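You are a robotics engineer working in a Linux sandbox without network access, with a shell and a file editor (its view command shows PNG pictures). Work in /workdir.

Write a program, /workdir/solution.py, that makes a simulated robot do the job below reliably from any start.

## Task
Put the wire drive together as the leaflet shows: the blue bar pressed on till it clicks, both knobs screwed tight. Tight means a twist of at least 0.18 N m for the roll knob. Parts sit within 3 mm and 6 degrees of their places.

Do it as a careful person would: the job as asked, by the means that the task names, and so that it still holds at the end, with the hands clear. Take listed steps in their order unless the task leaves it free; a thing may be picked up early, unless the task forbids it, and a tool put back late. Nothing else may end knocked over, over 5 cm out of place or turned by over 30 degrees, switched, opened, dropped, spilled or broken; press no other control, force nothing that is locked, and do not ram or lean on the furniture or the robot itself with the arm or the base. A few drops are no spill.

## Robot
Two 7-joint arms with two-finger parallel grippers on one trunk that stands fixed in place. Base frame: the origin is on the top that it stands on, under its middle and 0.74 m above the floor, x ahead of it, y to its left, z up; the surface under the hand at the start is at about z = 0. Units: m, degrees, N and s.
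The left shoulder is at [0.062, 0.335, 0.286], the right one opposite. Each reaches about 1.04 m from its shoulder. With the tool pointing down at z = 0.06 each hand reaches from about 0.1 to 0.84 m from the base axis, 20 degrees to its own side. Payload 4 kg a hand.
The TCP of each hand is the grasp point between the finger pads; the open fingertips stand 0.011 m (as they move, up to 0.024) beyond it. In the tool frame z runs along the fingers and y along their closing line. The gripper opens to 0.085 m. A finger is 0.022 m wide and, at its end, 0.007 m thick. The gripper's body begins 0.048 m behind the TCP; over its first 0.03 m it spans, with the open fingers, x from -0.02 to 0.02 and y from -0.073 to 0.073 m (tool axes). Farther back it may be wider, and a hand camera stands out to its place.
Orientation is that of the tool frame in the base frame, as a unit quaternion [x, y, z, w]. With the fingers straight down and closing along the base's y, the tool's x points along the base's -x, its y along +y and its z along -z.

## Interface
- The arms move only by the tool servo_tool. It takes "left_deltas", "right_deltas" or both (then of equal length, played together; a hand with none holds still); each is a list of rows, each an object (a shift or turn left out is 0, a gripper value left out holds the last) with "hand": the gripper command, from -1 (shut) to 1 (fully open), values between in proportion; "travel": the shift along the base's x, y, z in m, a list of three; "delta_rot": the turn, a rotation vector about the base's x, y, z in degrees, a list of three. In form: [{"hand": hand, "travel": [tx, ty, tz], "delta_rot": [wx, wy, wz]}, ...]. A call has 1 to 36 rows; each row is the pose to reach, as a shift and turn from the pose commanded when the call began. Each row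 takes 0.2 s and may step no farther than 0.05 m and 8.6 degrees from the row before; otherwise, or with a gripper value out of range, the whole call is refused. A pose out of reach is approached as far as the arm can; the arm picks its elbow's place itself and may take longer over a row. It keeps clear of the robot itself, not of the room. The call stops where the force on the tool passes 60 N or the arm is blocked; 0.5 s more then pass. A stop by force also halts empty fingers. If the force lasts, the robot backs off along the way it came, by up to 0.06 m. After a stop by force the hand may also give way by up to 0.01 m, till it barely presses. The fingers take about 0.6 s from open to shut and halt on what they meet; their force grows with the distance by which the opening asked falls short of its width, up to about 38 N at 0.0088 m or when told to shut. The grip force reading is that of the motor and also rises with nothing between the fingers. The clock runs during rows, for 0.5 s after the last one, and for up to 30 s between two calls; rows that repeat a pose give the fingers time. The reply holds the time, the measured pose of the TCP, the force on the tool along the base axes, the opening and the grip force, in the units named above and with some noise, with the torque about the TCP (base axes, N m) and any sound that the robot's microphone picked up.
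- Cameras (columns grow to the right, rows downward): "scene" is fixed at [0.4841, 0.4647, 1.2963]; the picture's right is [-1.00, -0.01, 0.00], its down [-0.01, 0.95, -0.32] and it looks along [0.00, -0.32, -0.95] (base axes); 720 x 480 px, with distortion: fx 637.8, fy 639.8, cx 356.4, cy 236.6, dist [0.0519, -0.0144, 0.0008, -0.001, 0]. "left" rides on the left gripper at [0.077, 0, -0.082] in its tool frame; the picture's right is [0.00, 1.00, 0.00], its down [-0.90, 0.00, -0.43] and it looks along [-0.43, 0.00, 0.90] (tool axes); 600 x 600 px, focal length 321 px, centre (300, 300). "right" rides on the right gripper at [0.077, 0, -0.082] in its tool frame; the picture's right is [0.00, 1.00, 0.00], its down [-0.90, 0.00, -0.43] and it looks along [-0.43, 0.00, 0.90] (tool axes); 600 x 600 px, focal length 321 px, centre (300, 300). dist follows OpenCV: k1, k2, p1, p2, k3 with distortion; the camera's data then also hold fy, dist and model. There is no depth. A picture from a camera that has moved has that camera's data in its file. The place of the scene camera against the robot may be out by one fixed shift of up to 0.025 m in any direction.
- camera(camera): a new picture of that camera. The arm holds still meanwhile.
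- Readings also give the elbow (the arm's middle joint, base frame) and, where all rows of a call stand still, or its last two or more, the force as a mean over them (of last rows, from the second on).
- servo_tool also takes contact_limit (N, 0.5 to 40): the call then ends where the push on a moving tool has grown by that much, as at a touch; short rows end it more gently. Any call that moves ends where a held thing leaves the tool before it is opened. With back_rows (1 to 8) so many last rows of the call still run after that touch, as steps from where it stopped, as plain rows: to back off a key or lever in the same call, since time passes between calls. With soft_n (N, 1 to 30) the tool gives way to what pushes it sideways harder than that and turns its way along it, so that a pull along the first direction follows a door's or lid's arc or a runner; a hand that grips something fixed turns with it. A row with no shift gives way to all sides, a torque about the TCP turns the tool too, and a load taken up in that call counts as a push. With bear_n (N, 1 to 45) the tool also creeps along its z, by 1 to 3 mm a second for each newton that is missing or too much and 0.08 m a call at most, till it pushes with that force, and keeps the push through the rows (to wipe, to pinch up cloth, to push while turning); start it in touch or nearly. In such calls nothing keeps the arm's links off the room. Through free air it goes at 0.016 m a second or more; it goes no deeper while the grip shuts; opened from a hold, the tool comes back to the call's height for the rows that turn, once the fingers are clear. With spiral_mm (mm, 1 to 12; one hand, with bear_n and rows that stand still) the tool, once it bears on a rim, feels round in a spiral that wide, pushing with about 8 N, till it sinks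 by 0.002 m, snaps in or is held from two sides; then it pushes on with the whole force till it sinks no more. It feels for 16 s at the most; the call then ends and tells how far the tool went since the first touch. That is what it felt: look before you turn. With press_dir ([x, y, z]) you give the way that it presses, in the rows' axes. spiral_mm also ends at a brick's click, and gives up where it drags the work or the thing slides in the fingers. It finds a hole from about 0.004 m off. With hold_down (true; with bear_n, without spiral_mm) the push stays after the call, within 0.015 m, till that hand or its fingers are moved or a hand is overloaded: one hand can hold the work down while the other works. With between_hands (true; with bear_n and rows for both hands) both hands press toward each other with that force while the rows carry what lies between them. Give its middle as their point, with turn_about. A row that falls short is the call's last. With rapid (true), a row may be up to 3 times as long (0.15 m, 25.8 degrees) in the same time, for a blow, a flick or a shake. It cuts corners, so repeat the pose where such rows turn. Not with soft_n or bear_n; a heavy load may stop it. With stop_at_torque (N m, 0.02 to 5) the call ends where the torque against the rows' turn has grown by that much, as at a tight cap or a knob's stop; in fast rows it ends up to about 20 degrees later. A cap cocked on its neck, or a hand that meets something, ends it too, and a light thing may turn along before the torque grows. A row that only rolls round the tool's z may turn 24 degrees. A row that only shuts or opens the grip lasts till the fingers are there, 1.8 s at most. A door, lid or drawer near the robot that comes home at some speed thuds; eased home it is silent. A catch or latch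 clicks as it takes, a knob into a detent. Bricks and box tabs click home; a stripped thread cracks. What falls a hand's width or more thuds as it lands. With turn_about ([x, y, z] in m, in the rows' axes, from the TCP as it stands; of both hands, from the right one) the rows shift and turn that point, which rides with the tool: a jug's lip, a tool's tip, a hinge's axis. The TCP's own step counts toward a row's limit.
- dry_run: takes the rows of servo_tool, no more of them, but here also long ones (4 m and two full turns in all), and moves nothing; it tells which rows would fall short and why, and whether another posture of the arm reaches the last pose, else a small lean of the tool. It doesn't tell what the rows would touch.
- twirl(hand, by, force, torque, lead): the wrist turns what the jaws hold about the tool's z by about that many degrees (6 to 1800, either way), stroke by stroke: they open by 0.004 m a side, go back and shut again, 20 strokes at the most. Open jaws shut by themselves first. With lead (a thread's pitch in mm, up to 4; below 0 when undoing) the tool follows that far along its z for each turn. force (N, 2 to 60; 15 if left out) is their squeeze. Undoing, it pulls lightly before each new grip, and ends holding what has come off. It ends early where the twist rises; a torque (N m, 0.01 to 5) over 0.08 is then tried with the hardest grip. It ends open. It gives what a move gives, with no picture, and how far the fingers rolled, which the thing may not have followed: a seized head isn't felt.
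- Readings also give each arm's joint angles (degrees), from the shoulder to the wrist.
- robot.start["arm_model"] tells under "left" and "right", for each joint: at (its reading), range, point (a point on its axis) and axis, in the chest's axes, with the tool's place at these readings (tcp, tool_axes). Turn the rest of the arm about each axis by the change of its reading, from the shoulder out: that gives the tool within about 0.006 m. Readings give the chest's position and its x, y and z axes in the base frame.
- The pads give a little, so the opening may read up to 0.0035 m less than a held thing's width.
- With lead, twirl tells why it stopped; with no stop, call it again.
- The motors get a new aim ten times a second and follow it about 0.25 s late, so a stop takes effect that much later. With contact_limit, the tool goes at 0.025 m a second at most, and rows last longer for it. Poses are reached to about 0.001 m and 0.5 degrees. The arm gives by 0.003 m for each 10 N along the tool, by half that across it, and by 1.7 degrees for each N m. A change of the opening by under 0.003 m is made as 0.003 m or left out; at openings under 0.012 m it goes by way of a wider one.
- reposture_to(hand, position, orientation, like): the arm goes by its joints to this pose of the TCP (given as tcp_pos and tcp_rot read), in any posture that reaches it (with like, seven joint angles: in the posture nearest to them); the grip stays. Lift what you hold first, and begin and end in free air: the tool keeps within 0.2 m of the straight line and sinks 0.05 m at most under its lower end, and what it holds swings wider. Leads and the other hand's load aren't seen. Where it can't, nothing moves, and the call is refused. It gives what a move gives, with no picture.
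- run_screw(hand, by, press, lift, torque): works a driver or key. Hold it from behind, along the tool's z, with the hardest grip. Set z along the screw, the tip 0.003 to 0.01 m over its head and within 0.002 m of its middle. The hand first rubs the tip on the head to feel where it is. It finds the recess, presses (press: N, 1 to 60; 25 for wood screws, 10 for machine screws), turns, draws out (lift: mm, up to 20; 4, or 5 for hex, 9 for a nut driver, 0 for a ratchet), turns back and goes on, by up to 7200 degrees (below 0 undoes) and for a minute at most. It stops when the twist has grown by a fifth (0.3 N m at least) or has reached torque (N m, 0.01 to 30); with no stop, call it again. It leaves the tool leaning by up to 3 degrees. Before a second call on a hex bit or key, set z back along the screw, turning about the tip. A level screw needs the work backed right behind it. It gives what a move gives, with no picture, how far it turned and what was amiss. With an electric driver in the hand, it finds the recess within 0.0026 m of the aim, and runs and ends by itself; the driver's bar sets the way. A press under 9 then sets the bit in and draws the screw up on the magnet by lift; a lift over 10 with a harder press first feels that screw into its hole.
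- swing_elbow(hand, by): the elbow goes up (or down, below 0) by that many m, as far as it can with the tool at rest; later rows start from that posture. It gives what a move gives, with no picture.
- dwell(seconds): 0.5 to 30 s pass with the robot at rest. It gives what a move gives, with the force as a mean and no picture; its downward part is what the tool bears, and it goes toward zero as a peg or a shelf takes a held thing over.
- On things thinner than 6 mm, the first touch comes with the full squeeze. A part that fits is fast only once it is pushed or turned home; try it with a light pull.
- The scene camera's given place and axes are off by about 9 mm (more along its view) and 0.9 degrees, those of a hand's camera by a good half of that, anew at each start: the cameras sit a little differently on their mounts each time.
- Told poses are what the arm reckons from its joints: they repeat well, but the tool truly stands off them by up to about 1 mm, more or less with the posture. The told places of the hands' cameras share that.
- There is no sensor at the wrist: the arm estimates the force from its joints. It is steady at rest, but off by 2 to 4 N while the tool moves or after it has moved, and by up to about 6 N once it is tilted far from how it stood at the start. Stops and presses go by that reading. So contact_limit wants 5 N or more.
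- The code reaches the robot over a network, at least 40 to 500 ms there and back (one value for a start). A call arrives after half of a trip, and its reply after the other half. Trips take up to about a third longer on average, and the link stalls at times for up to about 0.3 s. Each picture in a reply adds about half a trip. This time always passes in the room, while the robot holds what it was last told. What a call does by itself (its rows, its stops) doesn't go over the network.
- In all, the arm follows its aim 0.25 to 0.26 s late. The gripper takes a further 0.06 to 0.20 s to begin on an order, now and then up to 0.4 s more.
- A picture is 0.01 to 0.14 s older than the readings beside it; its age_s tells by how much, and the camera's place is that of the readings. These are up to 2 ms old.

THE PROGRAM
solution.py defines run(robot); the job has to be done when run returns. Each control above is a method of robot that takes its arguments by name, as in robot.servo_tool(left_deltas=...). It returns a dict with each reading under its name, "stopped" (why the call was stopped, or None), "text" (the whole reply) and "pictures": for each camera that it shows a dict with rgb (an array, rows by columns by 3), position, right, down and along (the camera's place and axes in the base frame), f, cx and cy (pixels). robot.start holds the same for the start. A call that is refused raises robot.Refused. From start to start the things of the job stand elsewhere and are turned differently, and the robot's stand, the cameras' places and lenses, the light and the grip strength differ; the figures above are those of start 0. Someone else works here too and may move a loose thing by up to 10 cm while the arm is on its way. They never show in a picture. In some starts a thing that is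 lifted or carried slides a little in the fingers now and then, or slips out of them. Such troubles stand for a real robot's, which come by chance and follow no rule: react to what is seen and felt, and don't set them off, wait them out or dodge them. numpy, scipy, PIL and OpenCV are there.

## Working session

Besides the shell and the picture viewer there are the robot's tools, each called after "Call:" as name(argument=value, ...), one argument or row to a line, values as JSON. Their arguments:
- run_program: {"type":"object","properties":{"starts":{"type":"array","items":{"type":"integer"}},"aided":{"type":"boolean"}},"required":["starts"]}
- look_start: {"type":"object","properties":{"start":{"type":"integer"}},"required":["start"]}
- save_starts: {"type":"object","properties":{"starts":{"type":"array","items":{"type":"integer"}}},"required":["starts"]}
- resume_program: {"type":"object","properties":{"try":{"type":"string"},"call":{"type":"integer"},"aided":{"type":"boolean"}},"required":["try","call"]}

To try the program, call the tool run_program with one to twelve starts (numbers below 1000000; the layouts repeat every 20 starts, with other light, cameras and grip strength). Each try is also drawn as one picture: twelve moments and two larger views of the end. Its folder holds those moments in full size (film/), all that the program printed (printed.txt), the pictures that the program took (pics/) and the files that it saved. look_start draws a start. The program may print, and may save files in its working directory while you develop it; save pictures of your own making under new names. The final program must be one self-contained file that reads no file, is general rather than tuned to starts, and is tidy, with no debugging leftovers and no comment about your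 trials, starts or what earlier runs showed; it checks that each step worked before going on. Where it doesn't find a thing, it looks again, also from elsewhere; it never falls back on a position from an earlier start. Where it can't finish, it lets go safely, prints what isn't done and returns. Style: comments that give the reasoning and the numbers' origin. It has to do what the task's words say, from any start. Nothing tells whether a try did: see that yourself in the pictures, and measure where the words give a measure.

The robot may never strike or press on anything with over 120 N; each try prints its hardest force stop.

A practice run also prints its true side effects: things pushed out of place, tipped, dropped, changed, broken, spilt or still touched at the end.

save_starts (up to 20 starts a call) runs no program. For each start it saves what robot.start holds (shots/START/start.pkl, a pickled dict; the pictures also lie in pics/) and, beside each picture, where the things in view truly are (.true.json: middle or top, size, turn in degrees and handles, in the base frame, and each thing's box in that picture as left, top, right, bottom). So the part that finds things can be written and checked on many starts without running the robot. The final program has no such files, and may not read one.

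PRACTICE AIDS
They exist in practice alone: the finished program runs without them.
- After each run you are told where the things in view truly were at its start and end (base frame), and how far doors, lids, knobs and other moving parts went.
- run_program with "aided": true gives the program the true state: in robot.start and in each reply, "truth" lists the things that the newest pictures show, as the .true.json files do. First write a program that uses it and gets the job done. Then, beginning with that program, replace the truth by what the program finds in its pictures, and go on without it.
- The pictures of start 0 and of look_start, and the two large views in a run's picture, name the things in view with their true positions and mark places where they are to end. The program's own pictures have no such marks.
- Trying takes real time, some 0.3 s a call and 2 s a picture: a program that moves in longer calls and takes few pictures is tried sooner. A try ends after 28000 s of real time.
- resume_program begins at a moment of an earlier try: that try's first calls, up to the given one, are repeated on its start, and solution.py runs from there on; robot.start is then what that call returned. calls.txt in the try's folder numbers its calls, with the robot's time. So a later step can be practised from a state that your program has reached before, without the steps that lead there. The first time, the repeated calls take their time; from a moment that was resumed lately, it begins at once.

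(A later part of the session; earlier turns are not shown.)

View /workdir/pics/m0.png

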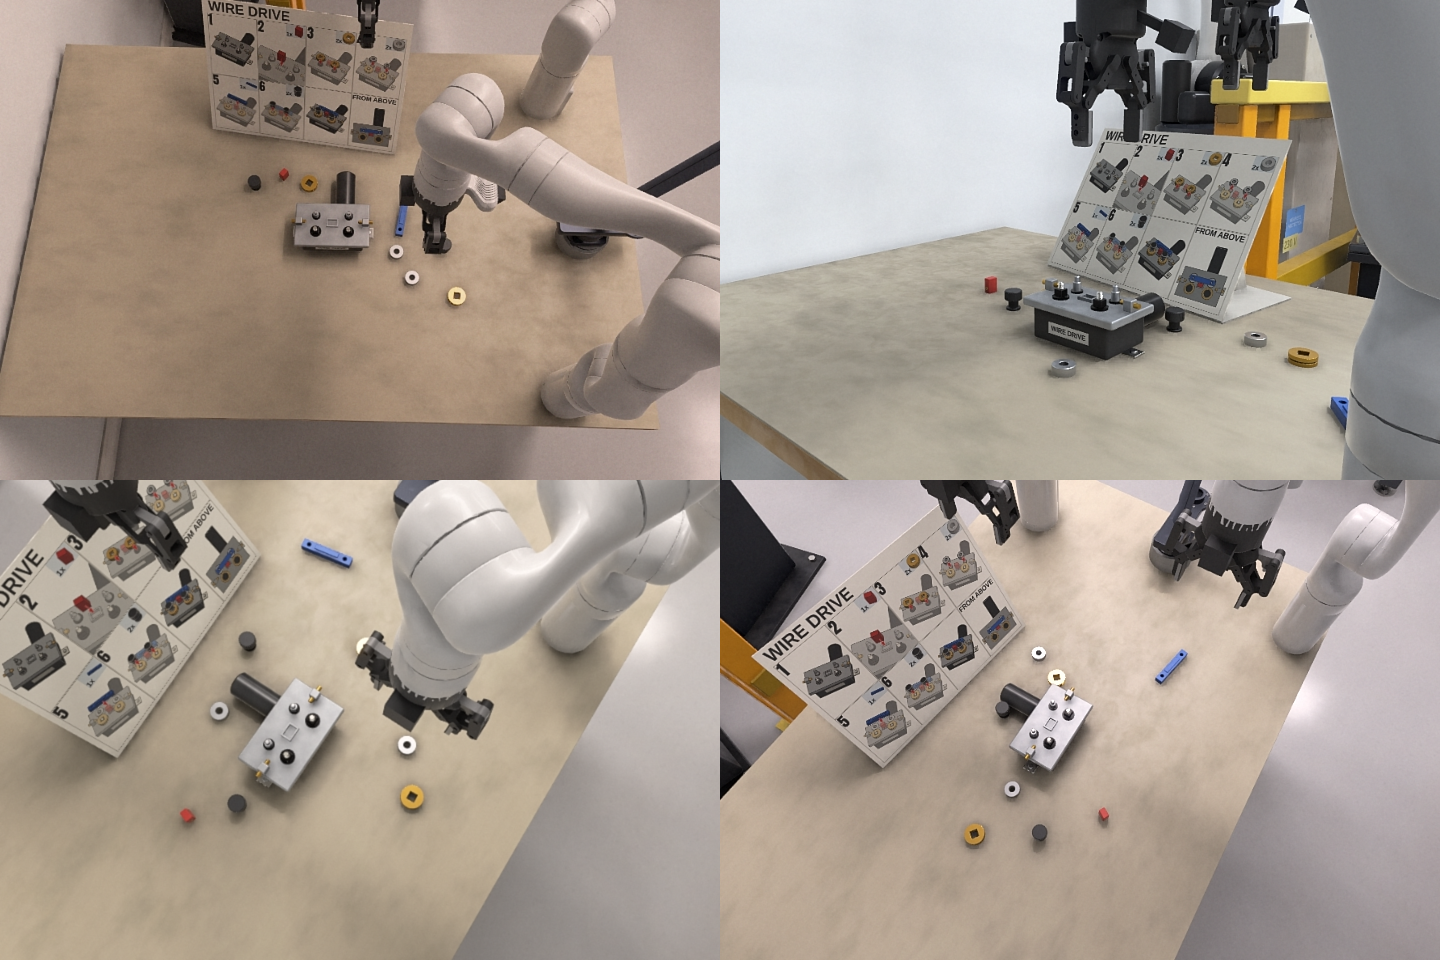

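View /workdir/pics/m4.png

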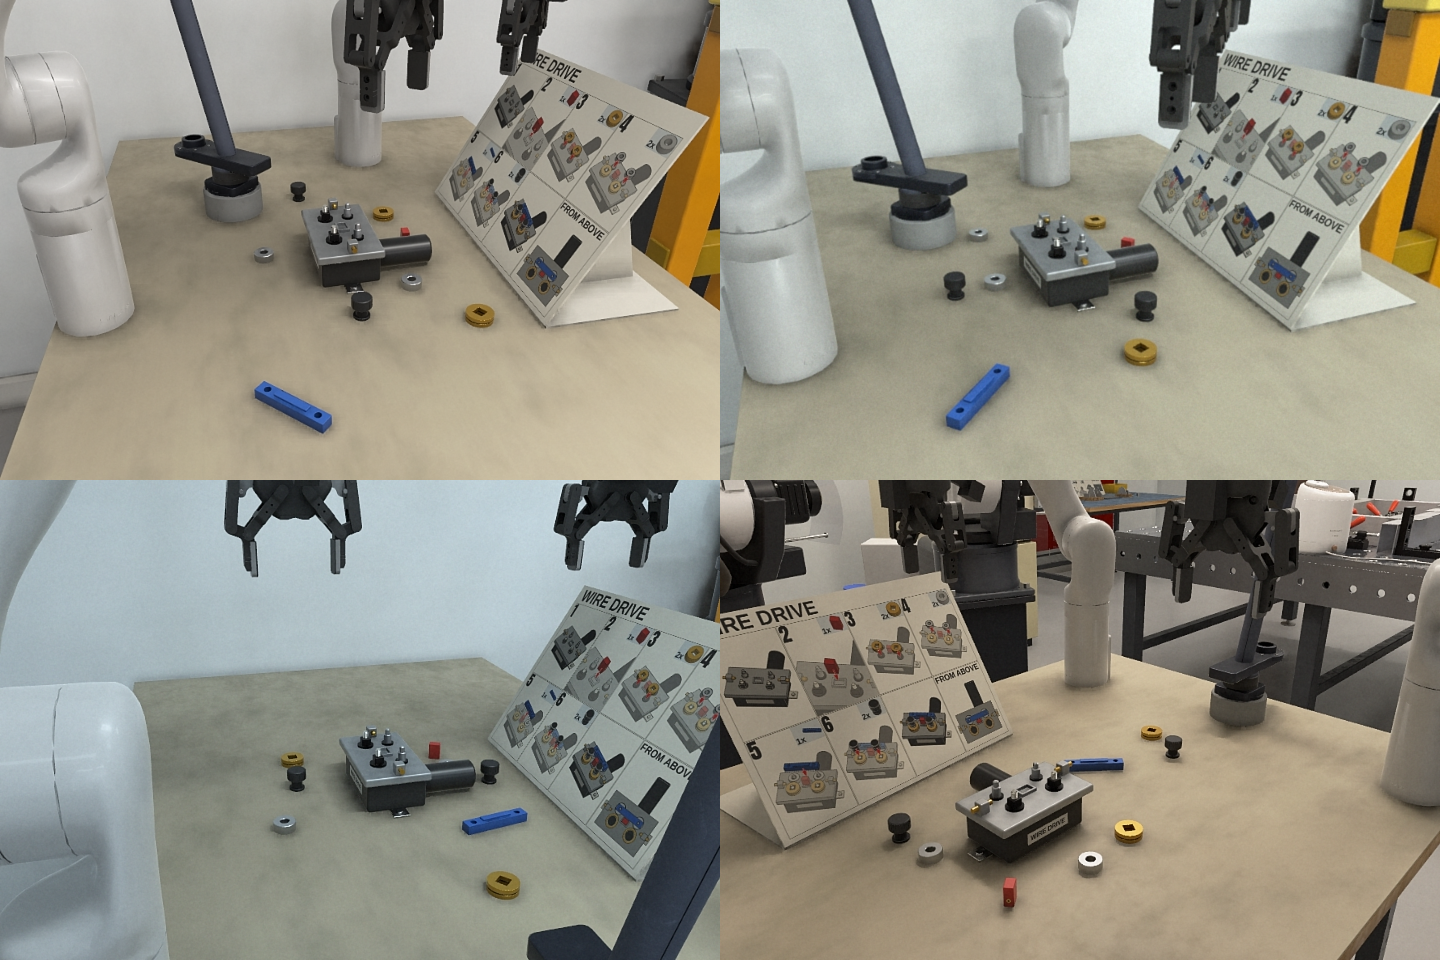

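View /workdir/pics/m8.png

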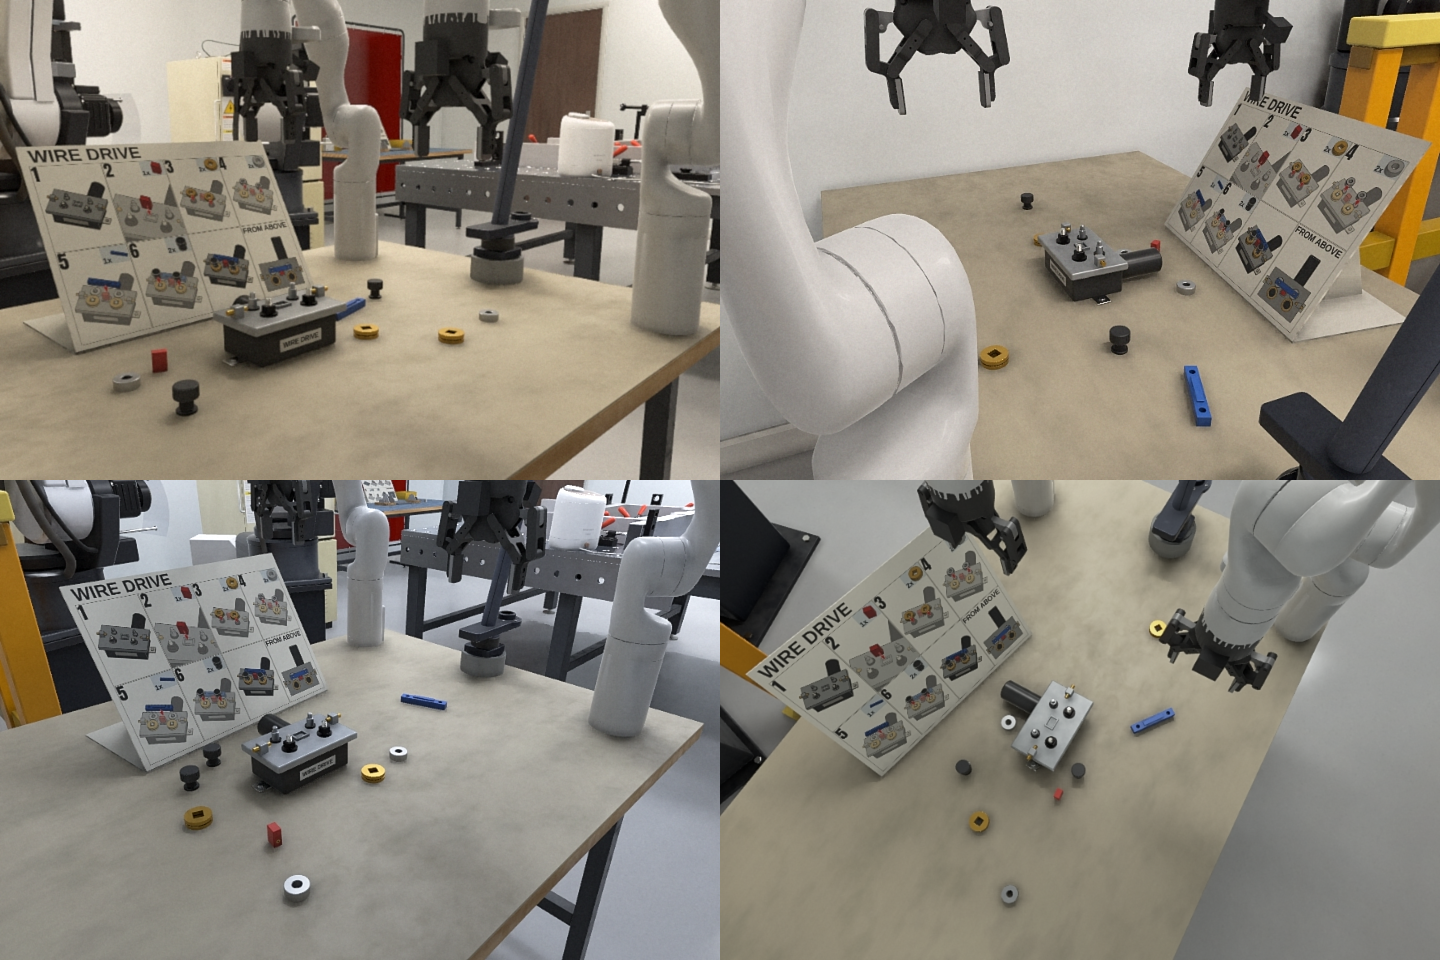

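Call:
look_start(
  start=4,
)

```text
time_s: 0.0
left_tcp_pos: [0.4219, 0.1832, 0.2748]
left_tcp_rot: [0.0, 1.0, 0.0, 0.0]
left_wrist_force: [0.0, 0.0, 0.0]
left_torque: [0.0, 0.0, 0.0]
left_grip_width: 0.0853
left_grasp_force: 0.1
left_joint angles: [-8.4, 17.4, -39.7, 96.5, 11.7, 70.3, 146.0]
left_elbow: [0.1791, 0.3541, 0.689]
right_tcp_pos: [0.4188, -0.1899, 0.3173]
right_tcp_rot: [0.0, 1.0, 0.001, 0.001]
right_wrist_force: [0.0, 0.0, 0.0]
right_torque: [0.0, 0.0, 0.0]
right_grip_width: 0.0853
right_grasp_force: 0.0
right_joint angles: [-20.5, 18.5, -56.1, 91.2, 15.5, 78.6, 142.7]
right_elbow: [0.1771, -0.3831, 0.687]
chest position: [0.0001, 0.0, 0.2857]
chest axes: [[1.0, -0.0002, 0.0], [0.0002, 1.0, 0.0], [0.0, 0.0, 1.0]]
pictures: runs/002_start4/pics/000_scene.png, runs/002_start4/pics/000_right.png, runs/002_start4/pics/000_left.png
```

```bash
cd /workdir; python3 -c "
import cv2,numpy as np
a=[cv2.imread(f'runs/002_start4/pics/000_{n}.png') for n in ('left','right')]
cv2.imwrite('pics/t.png',np.hstack(a))
"; ls runs runs/*
```

```text
runs:
002_start4

runs/002_start4:
pics
```

View /workdir/pics/t.png

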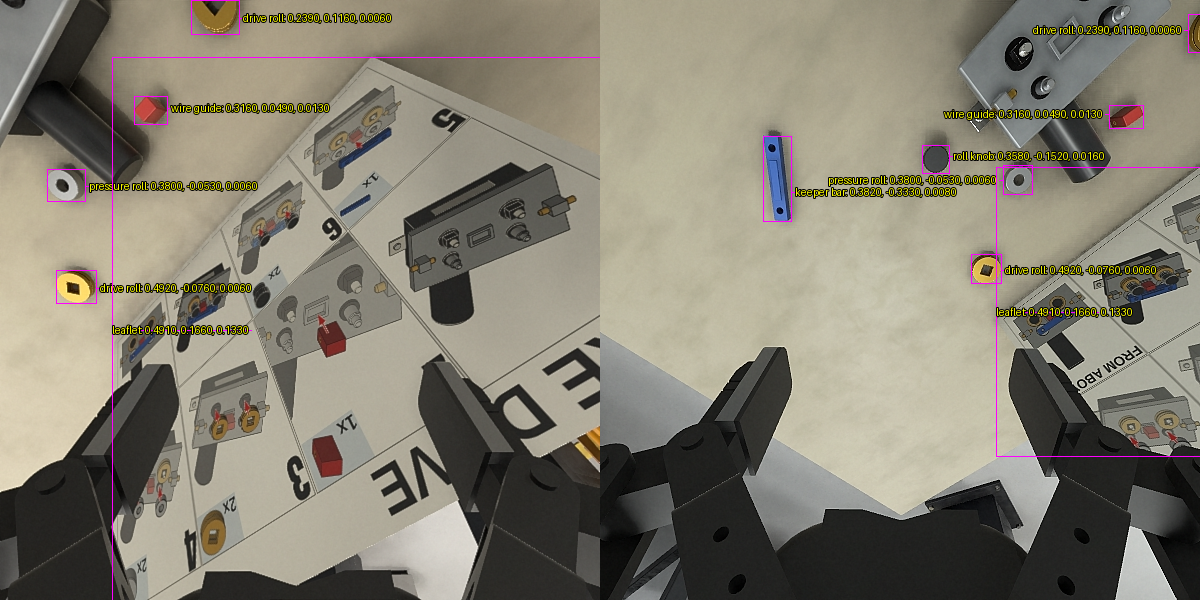

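```bash
mkdir -p /workdir/dev; cd /workdir; cat > dev/head0.py <<'E'
import numpy as np, pickle, time
from scipy.spatial.transform import Rotation as Rot
CAMP=np.array([0.077,0,-0.082]); 
CAMR=np.array([[0,1,0],[-0.9026,0,-0.4305],[-0.4305,0,0.9026]]).T  # columns right, down, along in tool axes
DOWN=np.array([[-1,0,0],[0,1,0],[0,0,-1.]])
def Rz(a): return Rot.from_euler('z',a,degrees=True).as_matrix()
class A:
    def __init__(s,robot):
        s.r=robot; s.last=robot.start; s.log=[]
    def pose(s,h):
        return np.array(s.last[h+'_tcp_pos']),Rot.from_quat(s.last[h+'_tcp_rot']).as_matrix()
    def go(s,h,p,R=None,g=None,step=0.045,astep=8,**kw):
        p0,R0=s.pose(h)
        if R is None: R=R0
        d=np.array(p)-p0; w=Rot.from_matrix(R@R0.T).as_rotvec(degrees=True)
        n=int(max(1,np.ceil(np.linalg.norm(d)/step),np.ceil(np.linalg.norm(w)/astep)))
        rows=[{'travel':list(d*k/n),'delta_rot':list(w*k/n)} for k in range(1,n+1)]
        if g is not None:
            for r in rows: r['hand']=g
        s.last=s.r.servo_tool(**{h+'_deltas':rows},**kw)
        if s.last['stopped']: print('stopped',s.last['stopped'])
        return s.last
    def look(s,h,eye,at,up=(0,0,1)):
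        al=np.array(at,float)-eye; al/=np.linalg.norm(al)
        r=np.cross(al,up); r/=np.linalg.norm(r); d=np.cross(al,r)
        R=np.array([r,d,al]).T@CAMR.T
        return s.go(h,np.array(eye)-R@CAMP,R)
    def pic(s,c):
        r=s.r.camera(camera=c); s.log.append(r); return r
E
cat dev/head0.py > solution.py; cat >> solution.py <<'E'
def run(robot):
    a=A(robot)
    print(robot.start.keys())
    print(robot.start.get('truth'))
    a.go('right',[0.3,-0.4,0.42])
    # leaflet
    for k,(x,z) in enumerate([(0.58,0.14)]):
        pass
    R=Rz(-90)@DOWN
    r=a.go('left',[0.55,0.0,0.30],R); print(r['text']); print(r['pictures'].keys())
    r=a.pic('left'); print(r['text'],r.keys())
    def look(eye,at):
        al=np.array(at,float)-eye; al/=np.linalg.norm(al)
        r=np.cross(al,[0,0,1]); r/=np.linalg.norm(r); d=np.cross(al,r)
        R=np.array([-r,-d,al]).T@CAMR.T
        return a.go('left',np.array(eye)-R@CAMP,R)
    for x in (0.73,0.63,0.53,0.43):
        R=Rz(-90)@Rot.from_euler('y',-25,degrees=True).as_matrix()@DOWN
        a.go('left',[x,-0.2,0.21],R); r=a.pic('left')
        a.go('left',[x,-0.155,0.11],R); r=a.pic('left')
        a.go('left',[x,-0.15,0.21],R)
    a.go('left',[0.53,0.05,0.25],DOWN)
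    for yaw in (0,-60,-120,60):
        R=Rz(yaw)@DOWN
        a.go('left',[0.53,0.0,0.125],R); r=a.pic('left'); print(r['left_joint angles'])
    a.go('left',[0.53,0.05,0.25],DOWN)
    pickle.dump(a.log,open('log.pkl','wb'))
E
```

```text
(no output)
```

Call:
run_program(
  starts=[0],
  aided=true,
)

```text
start 0: the program crashed; ended at 26 s after 26 calls; force stops 0; side effects: none; picture: runs/003_start0/film.png
truly, at the start (base frame, m): drive roll middle [0.586, -0.111, 0.006], turned 59.0 degrees; pressure roll middle [0.393, 0.044, 0.006], turned -6.0 degrees; drive roll middle [0.267, 0.137, 0.006], turned 83.0 degrees; pressure roll middle [0.36, 0.1, 0.006], turned -108.0 degrees; wire guide middle [0.643, -0.129, 0.013], turned -128.0 degrees; roll knob middle [0.705, -0.105, 0.016], turned -89.0 degrees; roll knob middle [0.291, 0.031, 0.016], turned -168.0 degrees; keeper bar middle [0.38, -0.04, 0.008], turned 81.0 degrees; leaflet middle [0.592, -0.31, 0.133], turned 173.0 degrees
truly, at the end (base frame, m): drive roll middle [0.586, -0.111, 0.006], turned 59.0 degrees; pressure roll middle [0.393, 0.044, 0.006], turned -6.0 degrees; drive roll middle [0.267, 0.137, 0.006], turned 83.0 degrees; pressure roll middle [0.36, 0.1, 0.006], turned -108.0 degrees; wire guide middle [0.643, -0.129, 0.013], turned -128.0 degrees; roll knob middle [0.705, -0.105, 0.016], turned -89.0 degrees; roll knob middle [0.291, 0.031, 0.016], turned -168.0 degrees; keeper bar middle [0.38, -0.04, 0.008], turned 81.0 degrees; leaflet middle [0.592, -0.31, 0.133], turned 173.0 degrees
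_z': [0.0, 0.012]}, {'name': 'drive roll', 'centre': [0.267, 0.137, 0.006], 'size': [0.036, 0.036, 0.012], 'yaw': 83.0, 'tilt': 0, 'foot_top_z': [0.0, 0.012]}, {'name': 'pressure roll', 'centre': [0.36, 0.1, 0.006], 'size': [0.03, 0.03, 0.012], 'yaw': -108.0, 'tilt': 0, 'foot_top_z': [0.0, 0.012]}, {'name': 'wire guide', 'centre': [0.643, -0.129, 0.013], 'size': [0.018, 0.012, 0.026], 'yaw': -128.0, 'tilt': 0, 'foot_top_z': [0.0, 0.026]}, {'name': 'roll knob', 'centre': [0.705, -0.105, 0.016], 'size': [0.027, 0.027, 0.031], 'yaw': -89.0, 'tilt': 0, 'foot_top_z': [0.0, 0.031]}, {'name': 'roll knob', 'centre': [0.291, 0.031, 0.016], 'size': [0.027, 0.027, 0.031], 'yaw': -168.0, 'tilt': 0, 'foot_top_z': [0.0, 0.031]}, {'name': 'keeper bar', 'centre': [0.38, -0.04, 0.008], 'size': [0.092, 0.016, 0.016], 'yaw': 81.0, 'tilt': 0, 'foot_top_z': [0.0, 0.016]}, {'name': 'leaflet', 'centre': [0.592, -0.31, 0.133], 'size': [0.42, 0.193, 0.265], 'yaw': 173.0, 'tilt': 0, 'foot_top_z': [0.0, 0.265]}]
time_s: 5.0
left_tcp_pos: [0.5082, 0.0217, 0.314]
left_tcp_rot: [0.572, 0.821, 0.0, 0.001]
left_wrist_force: [-0.2, 0.6, 0.9]
left_torque: [-0.05, 0.22, 0.13]
left_grip_width: 0.0852
left_grasp_force: 0.1
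left_joint angles: [8.4, 64.5, -107.9, 58.3, 75.6, 117.4, 175.3]
left_elbow: [0.435, 0.288, 0.473]
left hand out of reach, approached as far as the arm can: row 10 (row 10: joint 6, 7 at its end (1 is at the shoulder); short by 0.013 m and 5.0 degrees)
right_tcp_pos: [0.3, -0.3994, 0.4198]
right_tcp_rot: [-0.001, 1.0, -0.002, 0.001]
right_wrist_force: [1.8, 0.0, 0.5]
right_torque: [-0.05, 0.31, -0.1]
right_grip_width: 0.0852
right_grasp_force: 0.1
right_joint angles: [-90.3, 33.4, -124.4, 92.4, 28.4, 106.0, 149.5]
right_elbow: [0.0429, -0.557, 0.6399]
left joints allow a turn about the tool's z of: [0.0, -360.0]
chest position: [0.0002, -0.0001, 0.2859]
chest axes: [[1.0, 0.0, 0.0], [0.0, 1.0, 0.0], [0.0, 0.0, 1.0]]
dict_keys([])
taken dict_keys(['stopped', 'text', 'taken', 'truth', 'pictures'])
Traceback (most recent call last):
  File "solution.py", line 54, in run
    a.go('left',[0.53,0.0,0.125],R); r=a.pic('left'); print(r['left_joint angles'])
                                                            ~^^^^^^^^^^^^^^^^^^^^^
KeyError: 'left_joint angles'
```

View /workdir/runs/003_start0/film.png

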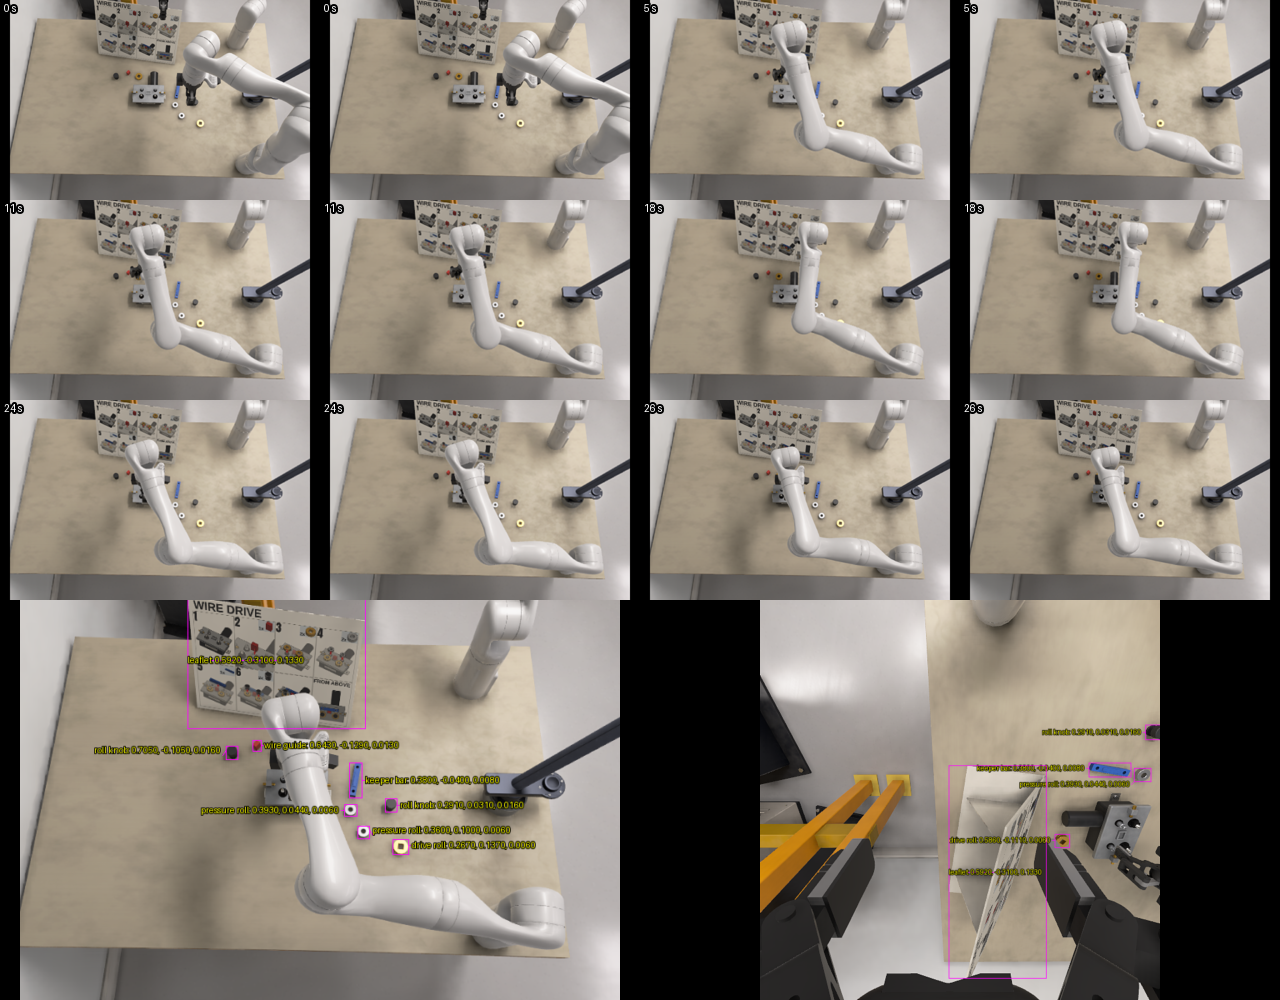

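```bash
cd /workdir; cat > dev/mont.py <<'E'
import sys,cv2,numpy as np
def mont(files,out,cols=2,rot=False,scale=1):
    a=[cv2.imread(f) if isinstance(f,str) else f for f in files]
    if rot: a=[x[::-1,::-1] for x in a]
    if scale!=1: a=[cv2.resize(x,None,fx=scale,fy=scale,interpolation=cv2.INTER_CUBIC if scale>1 else cv2.INTER_AREA) for x in a]
    while len(a)%cols: a.append(np.zeros_like(a[0]))
    cv2.imwrite(out,np.vstack([np.hstack(a[i:i+cols]) for i in range(0,len(a),cols)]))
if __name__=='__main__':
    mont(sys.argv[4:],'pics/t.png',int(sys.argv[1]),sys.argv[2]=='r',float(sys.argv[3]))
E
P=runs/003_start0/pics; python3 dev/mont.py 3 r 1 $P/006_left.png $P/008_left.png $P/011_left.png $P/014_left.png $P/019_left.png $P/030_left.png
```

```text
(no output)
```

View /workdir/pics/t.png

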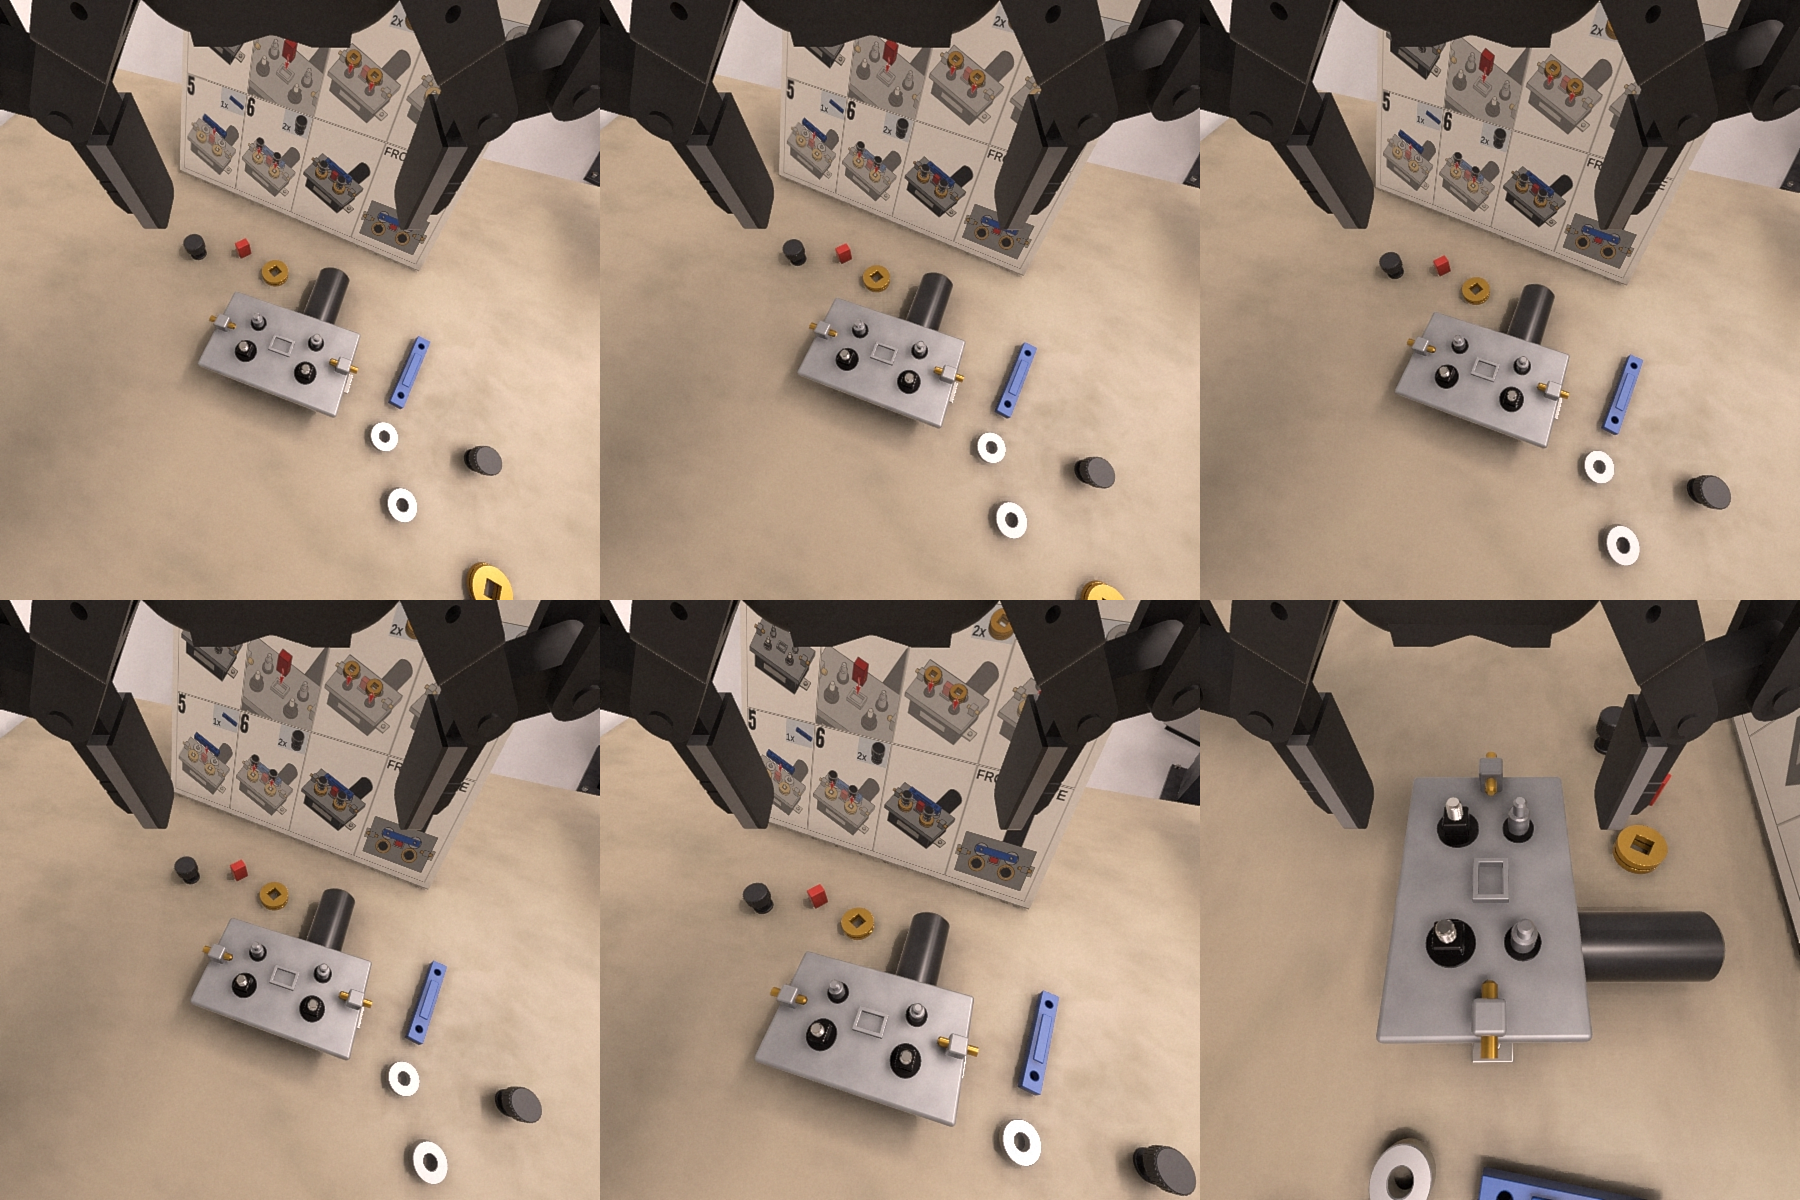

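```bash
cd /workdir; cat > dev/kin.py <<'E'
import numpy as np
from scipy.spatial.transform import Rotation as Rot
class Kin:
    def __init__(s,start,h):
        m=start['arm_model'][h]
        C=np.array(start['chest axes']).T; c=np.array(start['chest position'])
        s.q0=np.radians(m['at']); s.lim=np.radians(m['range'])
        s.pt=np.array(m['point'])@C.T+c; s.ax=np.array(m['axis'])@C.T
        s.ax/=np.linalg.norm(s.ax,axis=1)[:,None]
        s.p=C@m['tcp']+c; s.R=C@np.array(m['tool_axes']).T
    def fk(s,q):
        R=np.eye(3); t=np.zeros(3); P=[];A=[]
        for i in range(7):
            P.append(R@s.pt[i]+t); A.append(R@s.ax[i])
            Ri=Rot.from_rotvec(s.ax[i]*(q[i]-s.q0[i])).as_matrix()
            t=t+R@(s.pt[i]-Ri@s.pt[i]); R=R@Ri
        return R@s.p+t,R@s.R,np.array(P),np.array(A)
E
cat > /tmp/a.py <<'E'
import sys; sys.path.insert(0,'dev')
from kin import *
import pickle
d=pickle.load(open('shots/0/start.pkl','rb'))
np.set_printoptions(precision=4,suppress=True)
for h in ('left','right'):
    k=Kin(d,h); p,R,P,A=k.fk(np.zeros(7)); print(p,R,P,A,sep='\n')
k=Kin(d,'left'); print(k.fk(np.radians([8.4, 64.5, -107.9, 58.3, 75.6, 117.4, 175.3]))[:3])
for s in range(20):
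    d=pickle.load(open(f'shots/{s}/start.pkl','rb'))
    print(s,d['left_joint angles'],d['right_joint angles'],[ (d['pictures'][c]['f'],d['pictures'][c]['cx'],d['pictures'][c]['cy'],'dist' in d['pictures'][c]) for c in ('left','right')], Kin(d,'left').pt[0])
    for h in ('left','right'):
        c=d['pictures'][h]; R=Rot.from_quat(d[h+'_tcp_rot']).as_matrix()
        print('    ',R.T@(c['position']-d[h+'_tcp_pos']),R.T@c['along'],R.T@c['right'])
E
python3 /tmp/a.py
```

```text
[0.0602 0.3285 1.3305]
[[-1.     -0.0002  0.0001]
 [ 0.0002 -1.      0.    ]
 [ 0.0001  0.      1.    ]]
[[0.0603 0.3299 0.1576]
 [0.0603 0.3353 0.2859]
 [0.0603 0.3416 0.4963]
 [0.0603 0.3352 0.7067]
 [0.0603 0.3289 0.9151]
 [0.0603 0.3287 1.021 ]
 [0.0602 0.3285 1.1885]]
[[ 0.      0.     -1.    ]
 [ 0.0003  1.      0.    ]
 [ 0.0001  0.      1.    ]
 [ 0.0003  1.      0.    ]
 [ 0.     -0.0001  1.    ]
 [ 0.0002  1.      0.    ]
 [ 0.0001  0.      1.    ]]
[ 0.06   -0.3289  1.3305]
[[-1.     -0.     -0.0002]
 [ 0.     -1.     -0.0001]
 [-0.0002 -0.0001  1.    ]]
[[ 0.0601 -0.3301  0.1576]
 [ 0.0601 -0.3354  0.2859]
 [ 0.0601 -0.3419  0.4963]
 [ 0.0601 -0.3356  0.7067]
 [ 0.0601 -0.3291  0.9151]
 [ 0.0601 -0.3291  1.021 ]
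 [ 0.06   -0.3289  1.1885]]
[[ 0.      0.      1.    ]
 [ 0.0001  1.      0.    ]
 [ 0.0001  0.0001 -1.    ]
 [ 0.0001  1.      0.0001]
 [ 0.0001  0.0001 -1.    ]
 [ 0.0001  1.      0.0001]
 [ 0.0002  0.0001 -1.    ]]
(array([0.5082, 0.0214, 0.3138]), array([[-0.3481,  0.9375,  0.0006],
       [ 0.9375,  0.3481, -0.0022],
       [-0.0022, -0.0002, -1.    ]]), array([[0.0603, 0.3299, 0.1576],
       [0.0611, 0.3352, 0.2859],
       [0.2498, 0.3137, 0.3765],
       [0.4354, 0.2882, 0.4726],
       [0.483 , 0.1126, 0.5744],
       [0.5082, 0.0221, 0.6233],
       [0.5081, 0.0216, 0.4558]]))
0 [24.8, 10.2, -15.4, 85.2, 2.7, 84.9, 139.8] [-39.8, 34.6, -84.4, 81.8, 34.7, 93.5, 139.2] [(320.8, 300.0, 300.0, False), (320.8, 300.0, 300.0, False)] [0.0603 0.3299 0.1576]
     [ 0.0777 -0.0006 -0.081 ] [-0.4305  0.0026  0.9026] [ 0.0013  1.     -0.0022]
     [ 0.0767  0.0002 -0.0815] [-0.4296  0.0013  0.903 ] [ 0.0005  1.     -0.0012]
1 [1.4, 22.3, -38.2, 87.2, 14.0, 75.3, 139.0] [-10.3, 16.9, -45.6, 83.9, 12.1, 84.2, 144.6] [(320.8, 300.0, 300.0, False), (320.8, 300.0, 300.0, False)] [0.0601 0.33   0.1575]
     [ 0.0765  0.0006 -0.0807] [-0.4302 -0.0005  0.9027] [0.0007 1.     0.0009]
     [ 0.0771 -0.0002 -0.0809] [-0.4305 -0.0011  0.9027] [-0.001   1.      0.0007]
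2 [-11.7, 12.0, -38.7, 90.1, 7.5, 80.6, 152.4] [-7.8, 18.5, -46.1, 80.5, 13.3, 86.5, 142.4] [(320.8, 300.0, 300.0, False), (320.8, 300.0, 300.0, False)] [0.06   0.3299 0.1573]
     [ 0.0769 -0.0008 -0.0806] [-0.4293  0.0008  0.9032] [-0.0004  1.     -0.0011]
     [ 0.0767  0.0001 -0.0809] [-0.4298  0.0027  0.903 ] [ 0.0011  1.     -0.0024]
3 [12.0, 2.9, -20.2, 92.3, 1.0, 85.0, 147.8] [-11.7, 15.7, -46.4, 80.1, 11.3, 88.9, 146.2] [(320.8, 300.0, 300.0, False), (320.8, 300.0, 300.0, False)] [0.06   0.3299 0.1574]
     [ 0.077   0.001  -0.0805] [-0.4317 -0.0009  0.902 ] [-0.0027  1.     -0.0004]
     [ 0.0771 -0.0003 -0.0809] [-0.432  -0.0008  0.9018] [-0.0028  1.     -0.0006]
4 [-8.4, 17.4, -39.7, 96.5, 11.7, 70.3, 146.0] [-20.5, 18.5, -56.1, 91.2, 15.5, 78.6, 142.7] [(320.8, 300.0, 300.0, False), (320.8, 300.0, 300.0, False)] [0.0602 0.33   0.1574]
     [ 0.0765  0.0007 -0.0803] [-0.4324 -0.0003  0.9017] [-0.0003  1.      0.0001]
     [ 0.077   0.0002 -0.081 ] [-0.4304 -0.0007  0.9027] [-0.0001  1.      0.0008]
5 [-6.1, 16.6, -39.6, 87.1, 10.6, 80.1, 145.8] [-36.2, 31.0, -72.4, 86.7, 29.6, 83.8, 143.0] [(320.8, 300.0, 300.0, False), (320.8, 300.0, 300.0, False)] [0.0601 0.3298 0.1576]
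     [ 0.0765  0.0003 -0.0808] [-0.4319  0.0012  0.9019] [ 0.0013  1.     -0.0007]
     [ 0.0773 -0.0003 -0.0812] [-0.4321  0.0018  0.9018] [ 0.0014  1.     -0.0013]
6 [0.9, 19.6, -37.7, 80.5, 12.0, 83.9, 141.7] [-40.0, 33.5, -80.9, 84.8, 33.1, 89.3, 140.4] [(320.8, 300.0, 300.0, False), (320.8, 300.0, 300.0, False)] [0.0601 0.3302 0.1577]
     [ 0.0769 -0.0006 -0.0807] [-0.4321 -0.0009  0.9018] [-0.0006  1.      0.0007]
     [ 0.0765  0.0003 -0.0813] [-0.4307 -0.0002  0.9026] [0.0009 1.     0.0007]
7 [-6.0, 13.2, -34.1, 91.2, 7.7, 77.7, 151.0] [-21.9, 29.3, -57.4, 81.9, 24.6, 82.0, 144.5] [(320.8, 300.0, 300.0, False), (320.8, 300.0, 300.0, False)] [0.0602 0.3298 0.1574]
     [ 0.0775  0.0008 -0.0804] [-0.4298 -0.0016  0.9029] [-0.0017  1.      0.001 ]
     [ 0.0767 -0.0004 -0.081 ] [-0.43   -0.0001  0.9029] [-0.0023  1.     -0.001 ]
8 [-6.6, 15.4, -34.7, 98.3, 9.3, 69.2, 149.5] [0.5, 22.0, -38.0, 89.2, 13.9, 73.5, 139.5] [(320.8, 300.0, 300.0, False), (320.8, 300.0, 300.0, False)] [0.0601 0.33   0.1574]
     [ 0.0768  0.0012 -0.0806] [-0.429  -0.001   0.9033] [-0.0015  1.      0.0004]
     [ 0.0772 -0.0003 -0.081 ] [-0.4305 -0.0017  0.9027] [-0.0012  1.      0.0014]
9 [-35.2, 19.5, -71.8, 92.1, 18.7, 82.0, 141.7] [-26.0, 31.9, -63.5, 85.3, 28.7, 80.4, 141.2] [(320.8, 300.0, 300.0, False), (320.8, 300.0, 300.0, False)] [0.0601 0.3301 0.1576]
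     [ 0.076  -0.0002 -0.0806] [-0.4317 -0.0007  0.9021] [-0.0012  1.      0.0001]
     [ 0.0771  0.0002 -0.0808] [-0.4321 -0.      0.9019] [0.0001 1.     0.0001]
10 [-41.5, 29.7, -87.4, 98.5, 30.1, 81.5, 129.5] [-12.0, 17.1, -46.0, 89.8, 12.5, 78.3, 144.7] [(320.8, 300.0, 300.0, False), (320.8, 300.0, 300.0, False)] [0.0601 0.3302 0.1575]
     [ 0.0778 -0.0001 -0.0807] [-0.432  -0.0006  0.9019] [0.0006 1.     0.001 ]
     [ 0.0765  0.     -0.0811] [-0.4325 -0.0003  0.9017] [-0.0003  1.      0.0001]
11 [-0.9, 11.8, -25.4, 95.3, 5.3, 74.0, 154.5] [-3.4, 17.9, -40.2, 80.7, 11.5, 85.6, 143.8] [(320.8, 300.0, 300.0, False), (320.8, 300.0, 300.0, False)] [0.0601 0.33   0.1575]
     [ 0.0766 -0.0007 -0.081 ] [-0.4311 -0.0003  0.9024] [0.0001 1.     0.0004]
     [ 0.0769  0.0002 -0.0809] [-0.4314  0.0003  0.9021] [0.0012 1.     0.0002]
12 [3.3, 12.9, -25.1, 80.7, 5.3, 87.7, 151.7] [-8.2, 19.1, -45.2, 87.4, 13.7, 79.2, 142.0] [(320.8, 300.0, 300.0, False), (320.8, 300.0, 300.0, False)] [0.0601 0.3302 0.1572]
     [ 0.0773 -0.001  -0.0804] [-0.4307 -0.0002  0.9025] [-0.      1.      0.0002]
     [ 0.0766  0.0002 -0.0808] [-0.4312 -0.0004  0.9022] [-0.0003  1.      0.0003]
13 [-13.4, 10.7, -37.9, 93.7, 6.8, 77.9, 154.6] [-0.2, 21.0, -37.0, 91.2, 13.1, 72.2, 141.1] [(320.8, 300.0, 300.0, False), (320.8, 300.0, 300.0, False)] [0.0601 0.3303 0.1573]
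     [ 0.0769  0.0009 -0.0808] [-0.4306 -0.0008  0.9026] [-0.0011  1.      0.0003]
     [ 0.0771 -0.0003 -0.0809] [-0.4302 -0.002   0.9028] [-0.0009  1.      0.0017]
14 [-30.9, 18.9, -68.9, 86.9, 17.7, 86.3, 141.9] [-10.6, 17.9, -45.7, 89.2, 13.0, 78.4, 143.7] [(320.8, 300.0, 300.0, False), (320.8, 300.0, 300.0, False)] [0.0599 0.3301 0.1577]
     [ 0.0773 -0.0009 -0.0806] [-0.4311  0.0011  0.9023] [ 0.0005  1.     -0.001 ]
     [ 0.0766 -0.0001 -0.0811] [-0.4303  0.0009  0.9027] [ 0.0004  1.     -0.0007]
15 [-6.3, 12.9, -34.0, 91.1, 7.3, 78.2, 151.6] [-15.6, 15.9, -50.1, 83.0, 12.1, 86.7, 145.9] [(320.8, 300.0, 300.0, False), (320.8, 300.0, 300.0, False)] [0.06   0.3299 0.1577]
     [ 0.08    0.     -0.0785] [-0.4302  0.0007  0.9027] [ 0.0006  1.     -0.0005]
     [ 0.0772  0.0003 -0.0811] [-0.4311 -0.0001  0.9023] [0.0003 1.     0.0002]
16 [-23.1, 11.4, -49.4, 90.3, 8.7, 82.2, 153.1] [3.3, 18.3, -33.2, 79.4, 9.9, 85.2, 143.9] [(320.8, 300.0, 300.0, False), (320.8, 300.0, 300.0, False)] [0.0599 0.33   0.1577]
     [ 0.0766  0.0007 -0.0806] [-0.4302  0.0013  0.9028] [-0.      1.     -0.0015]
     [ 0.077   0.0001 -0.081 ] [-0.4305  0.0009  0.9027] [-0.0004  1.     -0.0012]
17 [-6.0, 18.5, -43.7, 81.8, 12.7, 84.7, 142.6] [-34.4, 20.2, -73.9, 87.3, 19.4, 87.0, 140.5] [(320.8, 300.0, 300.0, False), (320.8, 300.0, 300.0, False)] [0.06   0.3298 0.1574]
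     [ 0.0767  0.0006 -0.0807] [-0.4302  0.      0.9028] [-0.0001  1.     -0.0001]
     [ 0.0787  0.0001 -0.0804] [-0.4297 -0.0002  0.903 ] [-0.0009  1.     -0.0003]
18 [-41.5, 33.0, -69.9, 90.1, 31.5, 79.0, 148.4] [27.1, 12.2, -14.9, 85.4, 3.1, 82.8, 138.0] [(320.8, 300.0, 300.0, False), (320.8, 300.0, 300.0, False)] [0.0603 0.33   0.1574]
     [ 0.0762 -0.0005 -0.0808] [-0.4307  0.0002  0.9025] [-0.0001  1.     -0.0003]
     [ 0.0769  0.0003 -0.081 ] [-0.4304 -0.0002  0.9027] [-0.0013  1.     -0.0003]
19 [-32.0, 23.2, -71.4, 96.4, 22.6, 76.9, 136.8] [-5.7, 19.2, -43.4, 84.7, 13.2, 81.2, 142.3] [(320.8, 300.0, 300.0, False), (320.8, 300.0, 300.0, False)] [0.0599 0.3298 0.1575]
     [ 0.0766 -0.0007 -0.0808] [-0.4296 -0.0006  0.903 ] [-0.0008  1.      0.0003]
     [ 0.0769 -0.     -0.0813] [-0.4291  0.0001  0.9033] [-0.0005  1.     -0.0005]
```

```bash
cd /workdir; cat >> dev/kin.py <<'E'
    def ik(s,p,R,q,pref=None,it=80):
        q=np.array(q,float)
        for _ in range(it):
            p1,R1,P,A=s.fk(q)
            e=np.r_[p-p1,0.3*Rot.from_matrix(R@R1.T).as_rotvec()]
            J=np.vstack([np.cross(A,p1-P).T,0.3*A.T])
            Ji=J.T@np.linalg.inv(J@J.T+1e-5*np.eye(6))
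            dq=Ji@e
            if pref is not None:
                g=np.zeros(7); g[2]=pref-q[2]; dq+=0.3*(np.eye(7)-Ji@J)@g
            m=np.abs(dq).max()
            if m>0.3: dq*=0.3/m
            q=np.clip(q+dq,s.lim[:,0]+.03,s.lim[:,1]-.03)
            if m<1e-5: break
        return q,np.linalg.norm(e)
E
cat dev/kin.py dev/head0.py > dev/head1.py; cat >> dev/head1.py <<'E'
def best_q(k,p,R,qc):
    best=None
    for q7 in (-2,0,2):
        q0=np.radians([20,40,0,80,0,60,0]); q0[6]=q7
        q,e=k.ik(np.array(p),R,q0,pref=0)
        if e<1e-3:
            c=np.abs(q-qc).max()
            if best is None or c<best[0]: best=(c,q)
    return None if best is None else best[1]
def rep(a,h,p,R):
    k=Kin(a.r.start,h); q=best_q(k,p,R,np.radians(a.last[h+'_joint angles']))
    print('like',None if q is None else np.degrees(q).round(0))
    kw={} if q is None else {'like':list(np.degrees(q))}
    a.last=a.r.reposture_to(hand=h,position=list(p),orientation=list(Rot.from_matrix(R).as_quat()),**kw)
    print(a.last[h+'_joint angles'],a.last[h+'_tcp_pos'],a.last['stopped'],a.last['time_s'])
def Ry(a): return Rot.from_euler('y',a,degrees=True).as_matrix()
def pic(a,h):
    r=a.r.camera(camera=h); c=r['pictures'][h]; c['state']={k:v for k,v in a.last.items() if k not in('pictures',)}; a.log.append(c); return c
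E
cat dev/head1.py > solution.py; cat >> solution.py <<'E'
def run(robot):
    a=A(robot)
    a.go('right',[0.3,-0.45,0.42])
    R=Rz(-97)@Ry(-30)@DOWN
    rep(a,'left',[0.55,-0.05,0.35],R)
    for x in (0.70,0.60,0.50,0.41):
        y=-0.01*0-(x-0.55)*0.12
        a.go('left',[x,y-0.185,0.245],R); pic(a,'left'); print(a.last['left_joint angles'],a.last['left_tcp_pos'])
        a.go('left',[x,y-0.155,0.14],R); pic(a,'left')
        a.go('left',[x,y-0.15,0.245],R)
    a.go('left',[0.53,0.05,0.3])
    for yaw in (270,225,180,135,90,45,0):
        R=Rz(yaw)@DOWN
        a.go('left',[0.52,0.0,0.2],R)
        a.go('left',np.array([0.52,0.0,0.115])+Rz(yaw)@[0.025,0,0],R); pic(a,'left'); print(a.last['left_joint angles'],a.last['left_tcp_pos'])
        a.go('left',[0.52,0.0,0.2],R)
    pickle.dump(a.log,open('log.pkl','wb'))
E
```

```text
(no output)
```

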